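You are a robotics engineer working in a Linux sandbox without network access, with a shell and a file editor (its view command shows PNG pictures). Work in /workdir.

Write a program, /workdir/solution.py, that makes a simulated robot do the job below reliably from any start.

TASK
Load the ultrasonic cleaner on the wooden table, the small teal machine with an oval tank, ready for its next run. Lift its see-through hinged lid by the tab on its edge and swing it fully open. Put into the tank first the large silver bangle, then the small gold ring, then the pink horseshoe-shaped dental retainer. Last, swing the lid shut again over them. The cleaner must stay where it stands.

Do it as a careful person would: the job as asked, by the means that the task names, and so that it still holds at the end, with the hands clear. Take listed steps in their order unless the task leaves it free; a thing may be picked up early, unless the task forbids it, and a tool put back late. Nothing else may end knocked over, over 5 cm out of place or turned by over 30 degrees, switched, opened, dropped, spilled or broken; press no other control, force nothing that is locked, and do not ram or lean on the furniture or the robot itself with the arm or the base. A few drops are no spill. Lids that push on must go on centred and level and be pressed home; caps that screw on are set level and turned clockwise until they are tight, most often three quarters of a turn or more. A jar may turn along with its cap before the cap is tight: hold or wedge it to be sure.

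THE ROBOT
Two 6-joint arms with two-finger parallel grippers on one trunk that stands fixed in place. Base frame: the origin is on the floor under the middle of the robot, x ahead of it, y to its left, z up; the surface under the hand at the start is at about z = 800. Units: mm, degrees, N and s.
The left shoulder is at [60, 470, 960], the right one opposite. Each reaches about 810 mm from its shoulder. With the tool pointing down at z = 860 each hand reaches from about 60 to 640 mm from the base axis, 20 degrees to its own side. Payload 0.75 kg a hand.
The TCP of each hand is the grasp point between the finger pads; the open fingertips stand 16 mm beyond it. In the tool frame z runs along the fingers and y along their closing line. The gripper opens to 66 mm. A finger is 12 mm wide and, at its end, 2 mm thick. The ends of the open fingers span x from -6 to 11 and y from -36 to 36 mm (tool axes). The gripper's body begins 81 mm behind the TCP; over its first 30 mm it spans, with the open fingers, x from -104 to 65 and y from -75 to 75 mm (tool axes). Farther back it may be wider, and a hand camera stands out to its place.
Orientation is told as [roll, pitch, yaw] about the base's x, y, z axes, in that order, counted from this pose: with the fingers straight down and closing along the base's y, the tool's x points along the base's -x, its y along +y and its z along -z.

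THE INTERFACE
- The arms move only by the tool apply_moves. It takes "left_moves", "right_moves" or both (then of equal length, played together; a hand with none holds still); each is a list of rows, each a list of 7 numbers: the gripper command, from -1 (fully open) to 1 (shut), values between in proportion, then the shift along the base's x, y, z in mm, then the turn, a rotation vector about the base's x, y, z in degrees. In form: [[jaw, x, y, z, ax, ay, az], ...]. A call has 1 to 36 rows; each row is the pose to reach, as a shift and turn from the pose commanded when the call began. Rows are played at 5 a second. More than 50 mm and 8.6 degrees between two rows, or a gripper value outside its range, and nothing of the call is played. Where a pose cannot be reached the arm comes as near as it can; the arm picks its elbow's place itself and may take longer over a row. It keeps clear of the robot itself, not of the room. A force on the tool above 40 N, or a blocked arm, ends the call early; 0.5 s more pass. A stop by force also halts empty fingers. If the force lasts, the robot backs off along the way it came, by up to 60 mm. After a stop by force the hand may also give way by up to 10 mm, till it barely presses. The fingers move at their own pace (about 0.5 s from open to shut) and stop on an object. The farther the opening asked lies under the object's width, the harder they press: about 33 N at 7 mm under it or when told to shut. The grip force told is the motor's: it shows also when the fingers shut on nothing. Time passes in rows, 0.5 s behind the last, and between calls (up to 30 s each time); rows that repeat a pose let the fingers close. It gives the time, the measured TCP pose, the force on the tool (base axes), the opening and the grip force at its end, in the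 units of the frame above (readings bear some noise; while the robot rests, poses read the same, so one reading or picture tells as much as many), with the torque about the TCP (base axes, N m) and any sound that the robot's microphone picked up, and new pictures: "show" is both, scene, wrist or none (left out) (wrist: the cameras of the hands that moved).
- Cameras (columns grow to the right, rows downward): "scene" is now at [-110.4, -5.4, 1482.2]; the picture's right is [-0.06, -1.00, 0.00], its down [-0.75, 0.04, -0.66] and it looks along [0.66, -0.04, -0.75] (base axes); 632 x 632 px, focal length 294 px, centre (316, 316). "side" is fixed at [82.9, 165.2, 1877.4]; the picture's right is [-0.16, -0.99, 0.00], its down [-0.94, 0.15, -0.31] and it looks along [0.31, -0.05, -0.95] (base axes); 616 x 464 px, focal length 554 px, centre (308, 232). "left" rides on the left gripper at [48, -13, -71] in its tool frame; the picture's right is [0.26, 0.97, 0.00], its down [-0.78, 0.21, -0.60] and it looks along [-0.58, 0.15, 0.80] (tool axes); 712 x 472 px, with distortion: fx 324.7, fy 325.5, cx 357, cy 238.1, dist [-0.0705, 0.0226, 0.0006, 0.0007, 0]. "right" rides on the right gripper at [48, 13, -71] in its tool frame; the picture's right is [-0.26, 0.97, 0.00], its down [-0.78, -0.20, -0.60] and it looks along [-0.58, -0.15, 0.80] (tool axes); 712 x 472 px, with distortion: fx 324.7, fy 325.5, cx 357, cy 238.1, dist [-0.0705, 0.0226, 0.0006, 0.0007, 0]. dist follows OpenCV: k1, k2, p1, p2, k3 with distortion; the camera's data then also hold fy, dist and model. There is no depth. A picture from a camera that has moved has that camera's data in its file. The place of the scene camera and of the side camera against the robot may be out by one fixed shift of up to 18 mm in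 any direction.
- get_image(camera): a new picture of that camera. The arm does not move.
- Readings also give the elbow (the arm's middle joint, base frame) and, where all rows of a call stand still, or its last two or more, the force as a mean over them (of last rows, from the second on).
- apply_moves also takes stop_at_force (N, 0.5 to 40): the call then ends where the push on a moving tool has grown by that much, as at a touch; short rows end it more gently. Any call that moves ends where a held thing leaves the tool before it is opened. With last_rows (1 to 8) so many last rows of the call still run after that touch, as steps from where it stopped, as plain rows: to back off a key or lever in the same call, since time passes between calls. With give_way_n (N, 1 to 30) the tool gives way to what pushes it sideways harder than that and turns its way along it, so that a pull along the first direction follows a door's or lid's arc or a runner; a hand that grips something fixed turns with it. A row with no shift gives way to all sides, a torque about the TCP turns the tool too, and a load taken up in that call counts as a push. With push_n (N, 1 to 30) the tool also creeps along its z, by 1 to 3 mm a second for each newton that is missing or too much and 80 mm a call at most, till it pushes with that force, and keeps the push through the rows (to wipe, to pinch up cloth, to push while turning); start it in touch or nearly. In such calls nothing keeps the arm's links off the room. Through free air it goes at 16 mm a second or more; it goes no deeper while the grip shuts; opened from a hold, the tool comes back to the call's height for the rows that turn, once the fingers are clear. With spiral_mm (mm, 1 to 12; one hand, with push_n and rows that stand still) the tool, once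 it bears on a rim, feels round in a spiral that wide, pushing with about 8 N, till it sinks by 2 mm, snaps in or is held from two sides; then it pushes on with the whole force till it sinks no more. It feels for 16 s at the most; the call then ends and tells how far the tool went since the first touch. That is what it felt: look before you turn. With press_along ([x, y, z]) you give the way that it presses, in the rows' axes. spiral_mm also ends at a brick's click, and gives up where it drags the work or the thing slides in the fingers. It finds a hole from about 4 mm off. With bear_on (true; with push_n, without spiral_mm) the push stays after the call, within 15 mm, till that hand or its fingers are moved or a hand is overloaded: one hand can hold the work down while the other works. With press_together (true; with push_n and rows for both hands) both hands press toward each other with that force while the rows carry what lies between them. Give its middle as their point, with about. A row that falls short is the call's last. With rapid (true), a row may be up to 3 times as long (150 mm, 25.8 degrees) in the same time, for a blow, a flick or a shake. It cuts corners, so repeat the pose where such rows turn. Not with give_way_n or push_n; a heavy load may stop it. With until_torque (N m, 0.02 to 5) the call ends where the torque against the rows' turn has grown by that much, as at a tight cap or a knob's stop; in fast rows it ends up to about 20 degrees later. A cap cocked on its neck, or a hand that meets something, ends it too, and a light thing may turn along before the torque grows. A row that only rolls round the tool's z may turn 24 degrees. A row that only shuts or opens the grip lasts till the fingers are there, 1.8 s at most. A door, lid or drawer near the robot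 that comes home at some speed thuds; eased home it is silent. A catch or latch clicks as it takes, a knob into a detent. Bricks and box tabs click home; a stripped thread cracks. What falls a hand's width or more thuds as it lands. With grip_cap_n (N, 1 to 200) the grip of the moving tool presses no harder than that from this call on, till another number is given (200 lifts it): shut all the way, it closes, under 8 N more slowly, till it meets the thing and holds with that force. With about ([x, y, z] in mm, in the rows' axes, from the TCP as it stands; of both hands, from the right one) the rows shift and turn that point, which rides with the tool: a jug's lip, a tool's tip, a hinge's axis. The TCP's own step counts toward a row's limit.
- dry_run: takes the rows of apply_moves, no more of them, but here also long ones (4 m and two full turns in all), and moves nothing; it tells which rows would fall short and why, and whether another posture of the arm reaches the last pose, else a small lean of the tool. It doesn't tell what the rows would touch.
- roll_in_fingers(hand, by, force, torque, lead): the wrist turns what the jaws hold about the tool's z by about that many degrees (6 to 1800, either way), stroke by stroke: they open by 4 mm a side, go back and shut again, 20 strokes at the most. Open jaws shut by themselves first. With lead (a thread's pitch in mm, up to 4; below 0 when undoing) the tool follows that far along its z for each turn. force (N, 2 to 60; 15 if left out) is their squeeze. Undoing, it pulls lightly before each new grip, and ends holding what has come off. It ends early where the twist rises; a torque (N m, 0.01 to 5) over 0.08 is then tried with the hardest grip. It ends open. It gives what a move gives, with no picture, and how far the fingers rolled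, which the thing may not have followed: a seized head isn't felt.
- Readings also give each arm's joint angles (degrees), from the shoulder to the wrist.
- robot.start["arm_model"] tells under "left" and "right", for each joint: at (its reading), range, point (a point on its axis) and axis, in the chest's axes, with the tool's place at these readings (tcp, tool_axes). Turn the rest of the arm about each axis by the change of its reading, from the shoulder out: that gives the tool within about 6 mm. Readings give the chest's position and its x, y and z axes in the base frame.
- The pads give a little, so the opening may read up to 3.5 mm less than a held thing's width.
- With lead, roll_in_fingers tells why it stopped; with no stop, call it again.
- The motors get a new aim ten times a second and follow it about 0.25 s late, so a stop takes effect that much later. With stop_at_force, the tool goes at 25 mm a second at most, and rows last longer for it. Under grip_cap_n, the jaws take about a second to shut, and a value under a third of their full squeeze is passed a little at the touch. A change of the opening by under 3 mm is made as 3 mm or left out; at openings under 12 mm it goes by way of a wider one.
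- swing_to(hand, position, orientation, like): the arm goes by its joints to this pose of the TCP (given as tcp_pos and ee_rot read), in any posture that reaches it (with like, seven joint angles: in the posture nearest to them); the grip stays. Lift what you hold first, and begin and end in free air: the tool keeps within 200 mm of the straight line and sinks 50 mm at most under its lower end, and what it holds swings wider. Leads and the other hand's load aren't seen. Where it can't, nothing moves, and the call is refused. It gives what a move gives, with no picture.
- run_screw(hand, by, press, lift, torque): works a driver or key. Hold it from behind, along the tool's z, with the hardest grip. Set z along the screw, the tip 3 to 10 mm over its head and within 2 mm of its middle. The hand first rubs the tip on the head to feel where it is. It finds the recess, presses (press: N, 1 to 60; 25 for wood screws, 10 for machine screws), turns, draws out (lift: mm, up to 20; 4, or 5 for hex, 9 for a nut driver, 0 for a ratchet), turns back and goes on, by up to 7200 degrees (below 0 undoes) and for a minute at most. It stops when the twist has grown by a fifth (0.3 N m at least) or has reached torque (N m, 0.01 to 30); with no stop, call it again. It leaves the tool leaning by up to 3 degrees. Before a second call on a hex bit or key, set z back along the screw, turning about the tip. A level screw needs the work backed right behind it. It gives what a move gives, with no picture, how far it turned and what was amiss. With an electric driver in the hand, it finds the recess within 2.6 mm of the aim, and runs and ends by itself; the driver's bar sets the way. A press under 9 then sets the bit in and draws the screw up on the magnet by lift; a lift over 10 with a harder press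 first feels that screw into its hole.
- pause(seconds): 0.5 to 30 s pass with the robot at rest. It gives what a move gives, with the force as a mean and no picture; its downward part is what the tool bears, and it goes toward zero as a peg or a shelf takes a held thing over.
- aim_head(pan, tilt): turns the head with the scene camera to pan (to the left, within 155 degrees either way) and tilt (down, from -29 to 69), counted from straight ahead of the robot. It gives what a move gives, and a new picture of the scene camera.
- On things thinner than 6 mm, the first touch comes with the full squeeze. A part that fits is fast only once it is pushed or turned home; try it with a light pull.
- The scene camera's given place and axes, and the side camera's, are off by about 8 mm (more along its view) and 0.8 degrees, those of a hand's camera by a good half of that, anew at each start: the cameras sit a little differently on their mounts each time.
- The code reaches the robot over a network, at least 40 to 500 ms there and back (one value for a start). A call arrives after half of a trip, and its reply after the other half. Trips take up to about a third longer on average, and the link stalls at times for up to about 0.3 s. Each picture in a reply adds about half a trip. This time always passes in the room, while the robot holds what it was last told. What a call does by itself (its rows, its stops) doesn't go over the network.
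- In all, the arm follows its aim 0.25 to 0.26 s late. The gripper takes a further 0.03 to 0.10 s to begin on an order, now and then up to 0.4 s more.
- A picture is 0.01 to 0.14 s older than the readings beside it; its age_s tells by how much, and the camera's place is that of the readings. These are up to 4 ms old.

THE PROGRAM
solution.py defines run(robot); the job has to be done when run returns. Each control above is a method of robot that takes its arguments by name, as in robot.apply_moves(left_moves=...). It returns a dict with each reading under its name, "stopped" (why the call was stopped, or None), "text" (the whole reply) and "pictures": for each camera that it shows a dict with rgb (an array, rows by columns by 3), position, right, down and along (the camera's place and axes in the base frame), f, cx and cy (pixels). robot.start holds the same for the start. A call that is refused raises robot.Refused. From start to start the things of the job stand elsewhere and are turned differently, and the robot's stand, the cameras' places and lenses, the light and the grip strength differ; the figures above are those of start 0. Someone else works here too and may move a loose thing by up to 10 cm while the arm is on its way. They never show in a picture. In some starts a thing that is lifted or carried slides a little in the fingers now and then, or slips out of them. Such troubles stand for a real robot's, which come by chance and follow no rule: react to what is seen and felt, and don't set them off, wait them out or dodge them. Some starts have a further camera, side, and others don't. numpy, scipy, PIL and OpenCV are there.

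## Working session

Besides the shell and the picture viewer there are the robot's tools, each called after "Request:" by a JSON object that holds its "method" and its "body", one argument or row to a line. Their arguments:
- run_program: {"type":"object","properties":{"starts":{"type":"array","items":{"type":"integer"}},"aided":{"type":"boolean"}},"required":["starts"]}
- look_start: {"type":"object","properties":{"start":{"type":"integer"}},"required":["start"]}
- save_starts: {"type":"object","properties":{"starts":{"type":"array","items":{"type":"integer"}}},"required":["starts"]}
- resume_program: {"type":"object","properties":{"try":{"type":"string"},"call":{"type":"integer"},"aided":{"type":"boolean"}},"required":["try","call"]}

Start 0 reads:
time_s: 0.0
left_tcp_pos: [300.1, 470.0, 1158.5]
left_ee_rot: [0.1, 0.3, 0.1]
left_wrist_force: [-0.2, 0.3, 0.4]
left_ft_torque: [0.02, 0.01, -0.02]
left_grip_width: 66.0
left_gripper_force: 0.2
left_joint angles: [0.1, -19.3, 0.0, 90.8, -0.1, 108.9, 0.1]
left_elbow: [17.1, 470.1, 1263.0]
right_tcp_pos: [298.5, -191.3, 1152.4]
right_ee_rot: [-0.4, 0.2, -0.1]
right_wrist_force: [0.1, 0.6, -1.0]
right_ft_torque: [0.06, -0.04, 0.0]
right_grip_width: 66.0
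right_gripper_force: 0.0
right_joint angles: [49.5, 5.0, 0.0, 65.9, -0.1, 109.7, 49.5]
right_elbow: [115.1, -405.1, 1254.0]
chest position: [0.1, -0.4, 960.0]
chest axes: [[1.0, 0.0, 0.0], [0.0, 1.0, 0.0], [0.0, 0.0, 1.0]]
head pan, tilt: [-3.2, 48.9]
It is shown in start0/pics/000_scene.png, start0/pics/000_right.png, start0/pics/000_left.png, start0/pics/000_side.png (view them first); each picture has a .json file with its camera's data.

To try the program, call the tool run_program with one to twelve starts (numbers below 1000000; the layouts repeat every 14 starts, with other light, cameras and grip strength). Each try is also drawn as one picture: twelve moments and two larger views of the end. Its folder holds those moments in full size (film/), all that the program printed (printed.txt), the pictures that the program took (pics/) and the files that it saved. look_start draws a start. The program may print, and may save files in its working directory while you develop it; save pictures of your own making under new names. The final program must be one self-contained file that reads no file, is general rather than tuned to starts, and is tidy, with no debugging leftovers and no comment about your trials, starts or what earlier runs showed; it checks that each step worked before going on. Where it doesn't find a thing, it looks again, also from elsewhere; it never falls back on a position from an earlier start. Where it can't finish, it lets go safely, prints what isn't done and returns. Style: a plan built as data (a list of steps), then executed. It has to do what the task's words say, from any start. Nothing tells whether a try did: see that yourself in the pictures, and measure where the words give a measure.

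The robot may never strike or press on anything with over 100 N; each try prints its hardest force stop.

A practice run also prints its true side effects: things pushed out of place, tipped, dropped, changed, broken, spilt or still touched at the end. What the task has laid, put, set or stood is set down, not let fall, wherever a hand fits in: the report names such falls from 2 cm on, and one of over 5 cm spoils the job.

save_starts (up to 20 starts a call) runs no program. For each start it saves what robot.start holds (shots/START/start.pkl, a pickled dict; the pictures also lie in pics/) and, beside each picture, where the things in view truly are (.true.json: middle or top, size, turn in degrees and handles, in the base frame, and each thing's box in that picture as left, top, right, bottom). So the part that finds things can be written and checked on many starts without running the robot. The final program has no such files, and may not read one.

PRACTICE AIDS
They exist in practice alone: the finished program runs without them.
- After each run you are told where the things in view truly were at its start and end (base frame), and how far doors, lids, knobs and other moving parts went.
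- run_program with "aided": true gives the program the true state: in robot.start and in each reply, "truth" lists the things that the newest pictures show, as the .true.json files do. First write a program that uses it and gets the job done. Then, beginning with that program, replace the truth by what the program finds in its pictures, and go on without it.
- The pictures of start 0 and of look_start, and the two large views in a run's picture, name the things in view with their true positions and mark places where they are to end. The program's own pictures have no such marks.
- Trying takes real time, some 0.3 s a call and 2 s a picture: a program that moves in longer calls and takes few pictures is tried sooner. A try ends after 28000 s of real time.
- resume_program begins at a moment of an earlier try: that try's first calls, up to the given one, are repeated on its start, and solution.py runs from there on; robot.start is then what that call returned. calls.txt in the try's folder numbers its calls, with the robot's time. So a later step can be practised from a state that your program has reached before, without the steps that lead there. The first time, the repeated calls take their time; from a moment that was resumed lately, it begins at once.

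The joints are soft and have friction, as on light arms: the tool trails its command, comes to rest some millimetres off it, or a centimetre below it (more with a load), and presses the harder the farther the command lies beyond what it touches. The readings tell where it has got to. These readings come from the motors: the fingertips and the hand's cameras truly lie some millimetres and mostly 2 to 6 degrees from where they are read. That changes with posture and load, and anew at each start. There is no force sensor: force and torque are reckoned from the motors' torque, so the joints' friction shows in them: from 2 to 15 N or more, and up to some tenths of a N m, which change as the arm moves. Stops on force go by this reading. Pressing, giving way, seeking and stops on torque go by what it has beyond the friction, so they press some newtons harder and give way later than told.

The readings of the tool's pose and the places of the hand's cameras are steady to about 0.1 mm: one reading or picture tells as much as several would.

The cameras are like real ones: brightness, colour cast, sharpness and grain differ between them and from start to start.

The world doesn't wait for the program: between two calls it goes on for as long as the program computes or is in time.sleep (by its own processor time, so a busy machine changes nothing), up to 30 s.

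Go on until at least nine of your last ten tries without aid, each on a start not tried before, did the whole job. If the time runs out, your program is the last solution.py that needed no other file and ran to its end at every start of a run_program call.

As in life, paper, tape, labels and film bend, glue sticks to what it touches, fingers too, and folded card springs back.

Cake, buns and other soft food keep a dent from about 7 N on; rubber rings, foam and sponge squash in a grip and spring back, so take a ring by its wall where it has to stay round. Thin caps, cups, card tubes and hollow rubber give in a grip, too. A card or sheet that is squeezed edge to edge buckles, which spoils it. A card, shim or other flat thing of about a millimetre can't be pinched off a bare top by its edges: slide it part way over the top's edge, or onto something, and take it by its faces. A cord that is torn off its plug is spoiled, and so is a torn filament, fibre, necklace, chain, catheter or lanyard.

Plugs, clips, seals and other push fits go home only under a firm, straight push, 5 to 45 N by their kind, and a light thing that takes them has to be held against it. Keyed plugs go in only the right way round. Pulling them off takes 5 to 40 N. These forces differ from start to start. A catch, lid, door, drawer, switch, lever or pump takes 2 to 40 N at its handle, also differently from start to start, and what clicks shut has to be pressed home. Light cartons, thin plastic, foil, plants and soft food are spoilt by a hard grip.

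```bash
cd /workdir; ls -laR . | head -50; cat start0/pics/*.json; nproc; free -g; python3 -V
```

```text
.:
total 16
drwxr-xr-x  4 agent agent 4096 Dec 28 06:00 .
drwxr-xr-x 22 root  root  4096 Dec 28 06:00 ..
drwxr-xr-x  2 agent agent 4096 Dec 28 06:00 pics
drwxr-xr-x  3 agent agent 4096 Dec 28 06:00 start0

./pics:
total 8
drwxr-xr-x 2 agent agent 4096 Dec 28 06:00 .
drwxr-xr-x 4 agent agent 4096 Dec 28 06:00 ..

./start0:
total 12
drwxr-xr-x 3 agent agent 4096 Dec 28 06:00 .
drwxr-xr-x 4 agent agent 4096 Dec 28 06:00 ..
drwxr-xr-x 2 agent agent 4096 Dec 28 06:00 pics

./start0/pics:
total 1776
drwxr-xr-x 2 agent agent   4096 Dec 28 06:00 .
drwxr-xr-x 3 agent agent   4096 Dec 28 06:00 ..
-rw-r--r-- 1 agent agent    273 Jan  1  1970 000_left.json
-rw-r--r-- 1 agent agent 438175 Jan  1  1970 000_left.png
-rw-r--r-- 1 agent agent    274 Jan  1  1970 000_right.json
-rw-r--r-- 1 agent agent 420814 Jan  1  1970 000_right.png
-rw-r--r-- 1 agent agent    196 Jan  1  1970 000_scene.json
-rw-r--r-- 1 agent agent 530005 Jan  1  1970 000_scene.png
-rw-r--r-- 1 agent agent    196 Jan  1  1970 000_side.json
-rw-r--r-- 1 agent agent 398472 Jan  1  1970 000_side.png
{"position": [252.9, 456.0, 1229.6], "right": [-0.2575, 0.9663, 0.0028], "down": [0.7785, 0.2057, 0.593], "along": [0.5725, 0.1548, -0.8052], "f": 324.7, "cx": 357.0, "cy": 238.1, "fy": 325.5, "dist": [-0.0705, 0.0226, 0.0006, 0.0007, 0], "model": "radial", "age_s": 0.036}{"position": [251.0, -178.3, 1224.0], "right": [0.2574, 0.9662, -0.008], "down": [0.7781, -0.2024, 0.5947], "along": [0.573, -0.1593, -0.804], "f": 324.7, "cx": 357.0, "cy": 238.1, "fy": 325.5, "dist": [-0.0705, 0.0226, 0.0006, 0.0007, 0], "model": "radial", "age_s": 0.026}{"position": [-110.4, -5.4, 1482.2], "right": [-0.0553, -0.9985, 0.0], "down": [-0.7522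, 0.0417, -0.6577], "along": [0.6566, -0.0364, -0.7533], "f": 293.6, "cx": 316.0, "cy": 316.0, "age_s": 0.02}{"position": [82.9, 165.2, 1877.4], "right": [-0.1625, -0.9867, 0.0], "down": [-0.9376, 0.1544, -0.3116], "along": [0.3075, -0.0506, -0.9502], "f": 553.9, "cx": 308.0, "cy": 232.0, "age_s": 0.046}2
               total        used        free      shared  buff/cache   available
Mem:               3           0           3           0           0           3
Swap:              0           0           0
Python 3.13.15
```

View /workdir/start0/pics/000_scene.png

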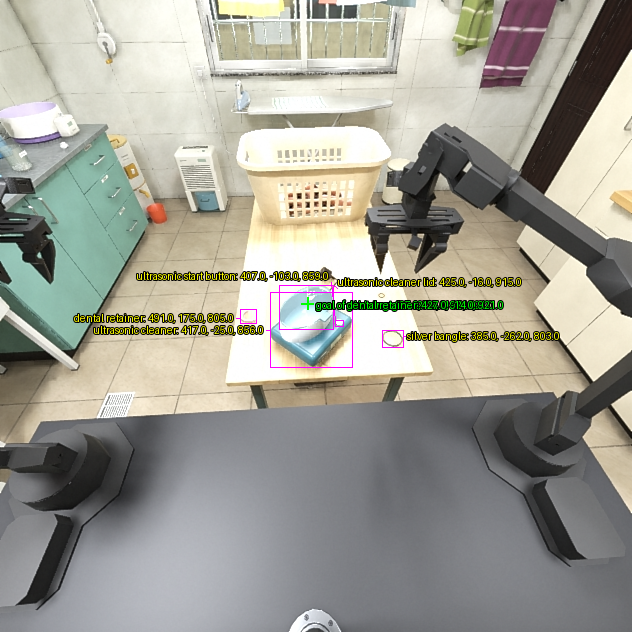

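View /workdir/start0/pics/000_right.png

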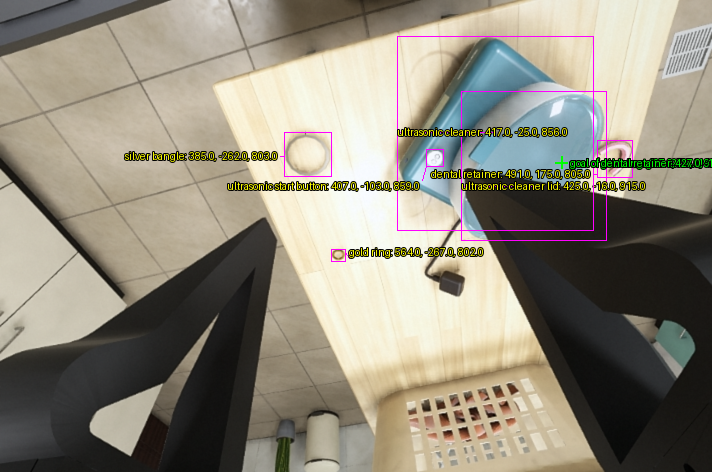

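View /workdir/start0/pics/000_left.png

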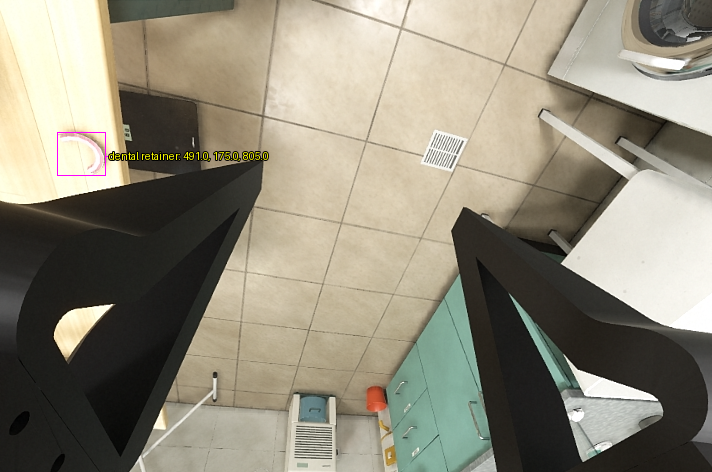

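View /workdir/start0/pics/000_side.png

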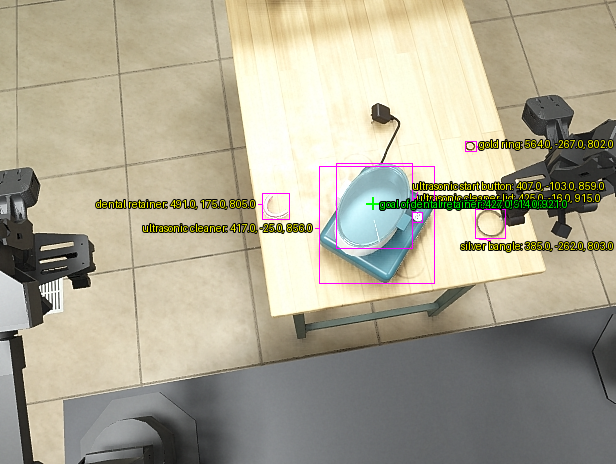

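Request:
{"method": "save_starts", "body": {
  "starts": [0,1,2,3,4,5,6,7,8,9,10,11,12,13]
}}

```text
shots/0: start.pkl, pics/000_scene.true.json, pics/000_right.true.json, pics/000_left.true.json, pics/000_side.true.json
shots/1: start.pkl, pics/000_scene.true.json, pics/000_right.true.json, pics/000_left.true.json, pics/000_side.true.json
shots/2: start.pkl, pics/000_scene.true.json, pics/000_right.true.json, pics/000_left.true.json, pics/000_side.true.json
shots/3: start.pkl, pics/000_scene.true.json, pics/000_right.true.json, pics/000_left.true.json, pics/000_side.true.json
shots/4: start.pkl, pics/000_scene.true.json, pics/000_right.true.json, pics/000_left.true.json, pics/000_side.true.json
shots/5: start.pkl, pics/000_scene.true.json, pics/000_right.true.json, pics/000_left.true.json, pics/000_side.true.json
shots/6: start.pkl, pics/000_scene.true.json, pics/000_right.true.json, pics/000_left.true.json, pics/000_side.true.json
shots/7: start.pkl, pics/000_scene.true.json, pics/000_right.true.json, pics/000_left.true.json, pics/000_side.true.json
shots/8: start.pkl, pics/000_scene.true.json, pics/000_right.true.json, pics/000_left.true.json, pics/000_side.true.json
shots/9: start.pkl, pics/000_scene.true.json, pics/000_right.true.json, pics/000_left.true.json, pics/000_side.true.json
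shots/10: start.pkl, pics/000_scene.true.json, pics/000_right.true.json, pics/000_left.true.json, pics/000_side.true.json
shots/11: start.pkl, pics/000_scene.true.json, pics/000_right.true.json, pics/000_left.true.json, pics/000_side.true.json
shots/12: start.pkl, pics/000_scene.true.json, pics/000_right.true.json, pics/000_left.true.json, pics/000_side.true.json
shots/13: start.pkl, pics/000_scene.true.json, pics/000_right.true.json, pics/000_left.true.json, pics/000_side.true.json
```

```bash
cd /workdir; ls -R shots | head -40; cat shots/0/pics/*.true.json; python3 -c "
import pickle
d=pickle.load(open('shots/0/start.pkl','rb'))
for k,v in d.items():
    if k=='pictures':
        for c,p in v.items(): print(c,{a:(b if a!='rgb' else b.shape) for a,b in p.items()})
    else: print(k,repr(v))
"; pip list 2>/dev/null
```

```text
shots:
0
1
10
11
12
13
2
3
4
5
6
7
8
9

shots/0:
pics
start.pkl

shots/0/pics:
000_left.json
000_left.png
000_left.true.json
000_right.json
000_right.png
000_right.true.json
000_scene.json
000_scene.png
000_scene.true.json
000_side.json
000_side.png
000_side.true.json

shots/1:
pics
start.pkl

shots/1/pics:
000_left.json
{"time_s": 0.0, "things": [{"name": "ultrasonic cleaner lid", "centre": [425.0, -16.0, 915.0], "handles": [[381.0, -65.0, 915.0]], "moves": "turns", "axis": [-0.75, 0.67, 0.0], "pivot": [469.0, 34.0, 915.0], "now": -0.0, "shut_open": [0.0, 100.0]}, {"name": "silver bangle", "centre": [385.0, -262.0, 803.0], "size": [66.0, 66.0, 10.0], "yaw": 166.0, "tilt": 0, "foot_top_z": [799.0, 808.0]}, {"name": "ultrasonic cleaner", "centre": [417.0, -25.0, 856.0], "size": [190.0, 170.0, 110.0], "yaw": -42.0, "tilt": 1, "foot_top_z": [800.0, 912.0]}, {"name": "gold ring", "centre": [564.0, -267.0, 802.0], "size": [26.0, 26.0, 6.0], "yaw": 71.0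, "tilt": 0, "foot_top_z": [799.0, 805.0]}, {"name": "dental retainer", "centre": [491.0, 175.0, 805.0], "size": [61.0, 39.0, 14.0], "yaw": 33.0, "tilt": 0, "foot_top_z": [798.0, 812.0], "box": [57, 132, 105, 175]}, {"name": "ultrasonic start button", "centre": [407.0, -103.0, 859.0], "handles": [[407.0, -103.0, 862.0]], "moves": "slides", "axis": [0.01, 0.01, -1.0], "now": -0.0, "shut_open": [0.0, 4.0]}]}{"time_s": 0.0, "things": [{"name": "ultrasonic cleaner lid", "centre": [425.0, -16.0, 915.0], "handles": [[381.0, -65.0, 915.0]], "moves": "turns", "axis": [-0.75, 0.67, 0.0], "pivot": [469.0, 34.0, 915.0], "now": -0.0, "shut_open": [0.0, 100.0], "box": [461, 91, 606, 240]}, {"name": "silver bangle", "centre": [385.0, -262.0, 803.0], "size": [66.0, 66.0, 10.0], "yaw": 166.0, "tilt": 0, "foot_top_z": [799.0, 808.0], "box": [284, 132, 331, 176]}, {"name": "ultrasonic cleaner", "centre": [417.0, -25.0, 856.0], "size": [190.0, 170.0, 110.0], "yaw": -42.0, "tilt": 1, "foot_top_z": [800.0, 912.0], "box": [397, 36, 593, 230]}, {"name": "gold ring", "centre": [564.0, -267.0, 802.0], "size": [26.0, 26.0, 6.0], "yaw": 71.0, "tilt": 0, "foot_top_z": [799.0, 805.0], "box": [331, 249, 345, 261]}, {"name": "dental retainer", "centre": [491.0, 175.0, 805.0], "size": [61.0, 39.0, 14.0], "yaw": 33.0, "tilt": 0, "foot_top_z": [798.0, 812.0], "box": [597, 140, 632, 177]}, {"name": "ultrasonic start button", "centre": [407.0, -103.0, 859.0], "handles": [[407.0, -103.0, 862.0]], "moves": "slides", "axis": [0.01, 0.01, -1.0], "now": -0.0, "shut_open": [0.0, 4.0], "box": [426, 149, 443, 166]}]}{"time_s": 0.0, "things": [{"name": "ultrasonic cleaner lid", "centre": [425.0, -16.0, 915.0], "handles": [[381.0, -65.0, 915.0]], "moves": "turns", "axis": [-0.75, 0.67, 0.0], "pivot": [469.0, 34.0, 915.0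], "now": -0.0, "shut_open": [0.0, 100.0], "box": [279, 285, 333, 329]}, {"name": "silver bangle", "centre": [385.0, -262.0, 803.0], "size": [66.0, 66.0, 10.0], "yaw": 166.0, "tilt": 0, "foot_top_z": [799.0, 808.0], "box": [382, 330, 403, 347]}, {"name": "ultrasonic cleaner", "centre": [417.0, -25.0, 856.0], "size": [190.0, 170.0, 110.0], "yaw": -42.0, "tilt": 1, "foot_top_z": [800.0, 912.0], "box": [270, 292, 352, 367]}, {"name": "gold ring", "centre": [564.0, -267.0, 802.0], "size": [26.0, 26.0, 6.0], "yaw": 71.0, "tilt": 0, "foot_top_z": [799.0, 805.0]}, {"name": "dental retainer", "centre": [491.0, 175.0, 805.0], "size": [61.0, 39.0, 14.0], "yaw": 33.0, "tilt": 0, "foot_top_z": [798.0, 812.0], "box": [240, 309, 256, 323]}, {"name": "ultrasonic start button", "centre": [407.0, -103.0, 859.0], "handles": [[407.0, -103.0, 862.0]], "moves": "slides", "axis": [0.01, 0.01, -1.0], "now": -0.0, "shut_open": [0.0, 4.0], "box": [335, 320, 343, 326]}]}{"time_s": 0.0, "things": [{"name": "ultrasonic cleaner lid", "centre": [425.0, -16.0, 915.0], "handles": [[381.0, -65.0, 915.0]], "moves": "turns", "axis": [-0.75, 0.67, 0.0], "pivot": [469.0, 34.0, 915.0], "now": -0.0, "shut_open": [0.0, 100.0], "box": [336, 163, 412, 248]}, {"name": "silver bangle", "centre": [385.0, -262.0, 803.0], "size": [66.0, 66.0, 10.0], "yaw": 166.0, "tilt": 0, "foot_top_z": [799.0, 808.0], "box": [475, 209, 505, 238]}, {"name": "ultrasonic cleaner", "centre": [417.0, -25.0, 856.0], "size": [190.0, 170.0, 110.0], "yaw": -42.0, "tilt": 1, "foot_top_z": [800.0, 912.0], "box": [319, 166, 434, 283]}, {"name": "gold ring", "centre": [564.0, -267.0, 802.0], "size": [26.0, 26.0, 6.0], "yaw": 71.0, "tilt": 0, "foot_top_z": [799.0, 805.0], "box": [465, 141, 476, 151]}, {"name": "dental retainer", "centre": [491.0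, 175.0, 805.0], "size": [61.0, 39.0, 14.0], "yaw": 33.0, "tilt": 0, "foot_top_z": [798.0, 812.0], "box": [262, 193, 289, 219]}, {"name": "ultrasonic start button", "centre": [407.0, -103.0, 859.0], "handles": [[407.0, -103.0, 862.0]], "moves": "slides", "axis": [0.01, 0.01, -1.0], "now": -0.0, "shut_open": [0.0, 4.0], "box": [412, 212, 422, 222]}]}stopped None
text 'time_s: 0.0\nleft_tcp_pos: [300.1, 470.0, 1158.5]\nleft_ee_rot: [0.1, 0.3, 0.1]\nleft_wrist_force: [-0.2, 0.3, 0.4]\nleft_ft_torque: [0.02, 0.01, -0.02]\nleft_grip_width: 66.0\nleft_gripper_force: 0.2\nleft_joint angles: [0.1, -19.3, 0.0, 90.8, -0.1, 108.9, 0.1]\nleft_elbow: [17.1, 470.1, 1263.0]\nright_tcp_pos: [298.5, -191.3, 1152.4]\nright_ee_rot: [-0.4, 0.2, -0.1]\nright_wrist_force: [0.1, 0.6, -1.0]\nright_ft_torque: [0.06, -0.04, 0.0]\nright_grip_width: 66.0\nright_gripper_force: 0.0\nright_joint angles: [49.5, 5.0, 0.0, 65.9, -0.1, 109.7, 49.5]\nright_elbow: [115.1, -405.1, 1254.0]\nchest position: [0.1, -0.4, 960.0]\nchest axes: [[1.0, 0.0, 0.0], [0.0, 1.0, 0.0], [0.0, 0.0, 1.0]]\nhead pan, tilt: [-3.2, 48.9]'
time_s 0.0
left_tcp_pos [300.1, 470.0, 1158.5]
left_ee_rot [0.1, 0.3, 0.1]
left_wrist_force [-0.2, 0.3, 0.4]
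left_ft_torque [0.02, 0.01, -0.02]
left_grip_width 66.0
left_gripper_force 0.2
left_joint angles [0.1, -19.3, 0.0, 90.8, -0.1, 108.9, 0.1]
left_elbow [17.1, 470.1, 1263.0]
right_tcp_pos [298.5, -191.3, 1152.4]
right_ee_rot [-0.4, 0.2, -0.1]
right_wrist_force [0.1, 0.6, -1.0]
right_ft_torque [0.06, -0.04, 0.0]
right_grip_width 66.0
right_gripper_force 0.0
right_joint angles [49.5, 5.0, 0.0, 65.9, -0.1, 109.7, 49.5]
right_elbow [115.1, -405.1, 1254.0]
chest position [0.1, -0.4, 960.0]
chest axes [[1.0, 0.0, 0.0], [0.0, 1.0, 0.0], [0.0, 0.0, 1.0]]
head pan, tilt [-3.2, 48.9]
scene {'position': array([-110.4,   -5.4, 1482.2]), 'right': array([-0.0553, -0.9985,  0.    ]), 'down': array([-0.7522,  0.0417, -0.6577]), 'along': array([ 0.6566, -0.0364, -0.7533]), 'f': 293.6, 'cx': 316.0, 'cy': 316.0, 'age_s': 0.02, 'rgb': (632, 632, 3)}
right {'position': array([ 251. , -178.3, 1224. ]), 'right': array([ 0.2574,  0.9662, -0.008 ]), 'down': array([ 0.7781, -0.2024,  0.5947]), 'along': array([ 0.573 , -0.1593, -0.804 ]), 'f': 324.7, 'cx': 357.0, 'cy': 238.1, 'fy': 325.5, 'dist': array([-0.0705,  0.0226,  0.0006,  0.0007,  0.    ]), 'model': 'radial', 'age_s': 0.026, 'rgb': (472, 712, 3)}
left {'position': array([ 252.9,  456. , 1229.6]), 'right': array([-0.2575,  0.9663,  0.0028]), 'down': array([0.7785, 0.2057, 0.593 ]), 'along': array([ 0.5725,  0.1548, -0.8052]), 'f': 324.7, 'cx': 357.0, 'cy': 238.1, 'fy': 325.5, 'dist': array([-0.0705,  0.0226,  0.0006,  0.0007,  0.    ]), 'model': 'radial', 'age_s': 0.036, 'rgb': (472, 712, 3)}
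side {'position': array([  82.9,  165.2, 1877.4]), 'right': array([-0.1625, -0.9867,  0.    ]), 'down': array([-0.9376,  0.1544, -0.3116]), 'along': array([ 0.3075, -0.0506, -0.9502]), 'f': 553.9, 'cx': 308.0, 'cy': 232.0, 'age_s': 0.046, 'rgb': (464, 616, 3)}
arm_model {'left': {'at': [0.12, -19.33, 0.01, 90.78, -0.09, 108.89, 0.14], 'range': [[-175.0, 175.0], [-104.0, 70.0], [0.0, 0.0], [2.0, 178.0], [-175.0, 175.0], [-105.0, 126.0], [-175.0, 175.0]], 'point': [[60.0, 470.0, -48.1], [60.0, 470.0, 0.0], [60.0, 470.0, 0.0], [16.9, 470.1, 302.8], [206.5, 469.7, 366.4], [301.3, 469.5, 398.2], [300.7, 469.6, 293.5]], 'axis': [[0.0, 0.0, -1.0], [0.0022, 1.0, 0.0], [0.0, 0.0, 0.0], [0.0022, 1.0, 0.0], [-0.948, 0.0021, -0.3181], [0.0017, 1.0, 0.0015], [0.0059, -0.0015, 1.0]], 'slides': [False, False, False, False, False, False, False], 'tcp': [300.2, 469.8, 198.5], 'tool_axes': [[-1.0, -0.0015, 0.0051], [-0.0015, 1.0, 0.0015], [-0.0051, 0.0015, -1.0]]}, 'right': {'at': [49.47, 4.95, 0.0, 65.89, -0.06, 109.67, 49.48], 'range': [[-175.0, 175.0], [-104.0, 70.0], [0.0, 0.0], [2.0, 178.0], [-175.0, 175.0], [-105.0, 126.0], [-175.0, 175.0]], 'point': [[60.0, -470.0, -48.0], [60.0, -470.0, 0.0], [60.0, -470.0, 0.0], [115.4, -405.2, 293.7], [238.1, -261.6, 359.4], [299.5, -189.8, 392.2], [299.0, -190.6, 287.4]], 'axis': [[0.0, 0.0, 1.0], [-0.7601, 0.6498, 0.0], [0.0, 0.0, 0.0], [-0.7601, 0.6498, 0.0], [0.6138, 0.718, 0.3281], [-0.7599, 0.65, -0.001], [-0.0051, -0.0074, -1.0]], 'slides': [False, False, False, False, False, False, False], 'tcp': [298.6, -191.3, 192.4], 'tool_axes': [[-1.0, 0.0013, 0.0043], [0.0013, 1.0, -0.0074], [-0.0043, -0.0074, -1.0]]}}
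```

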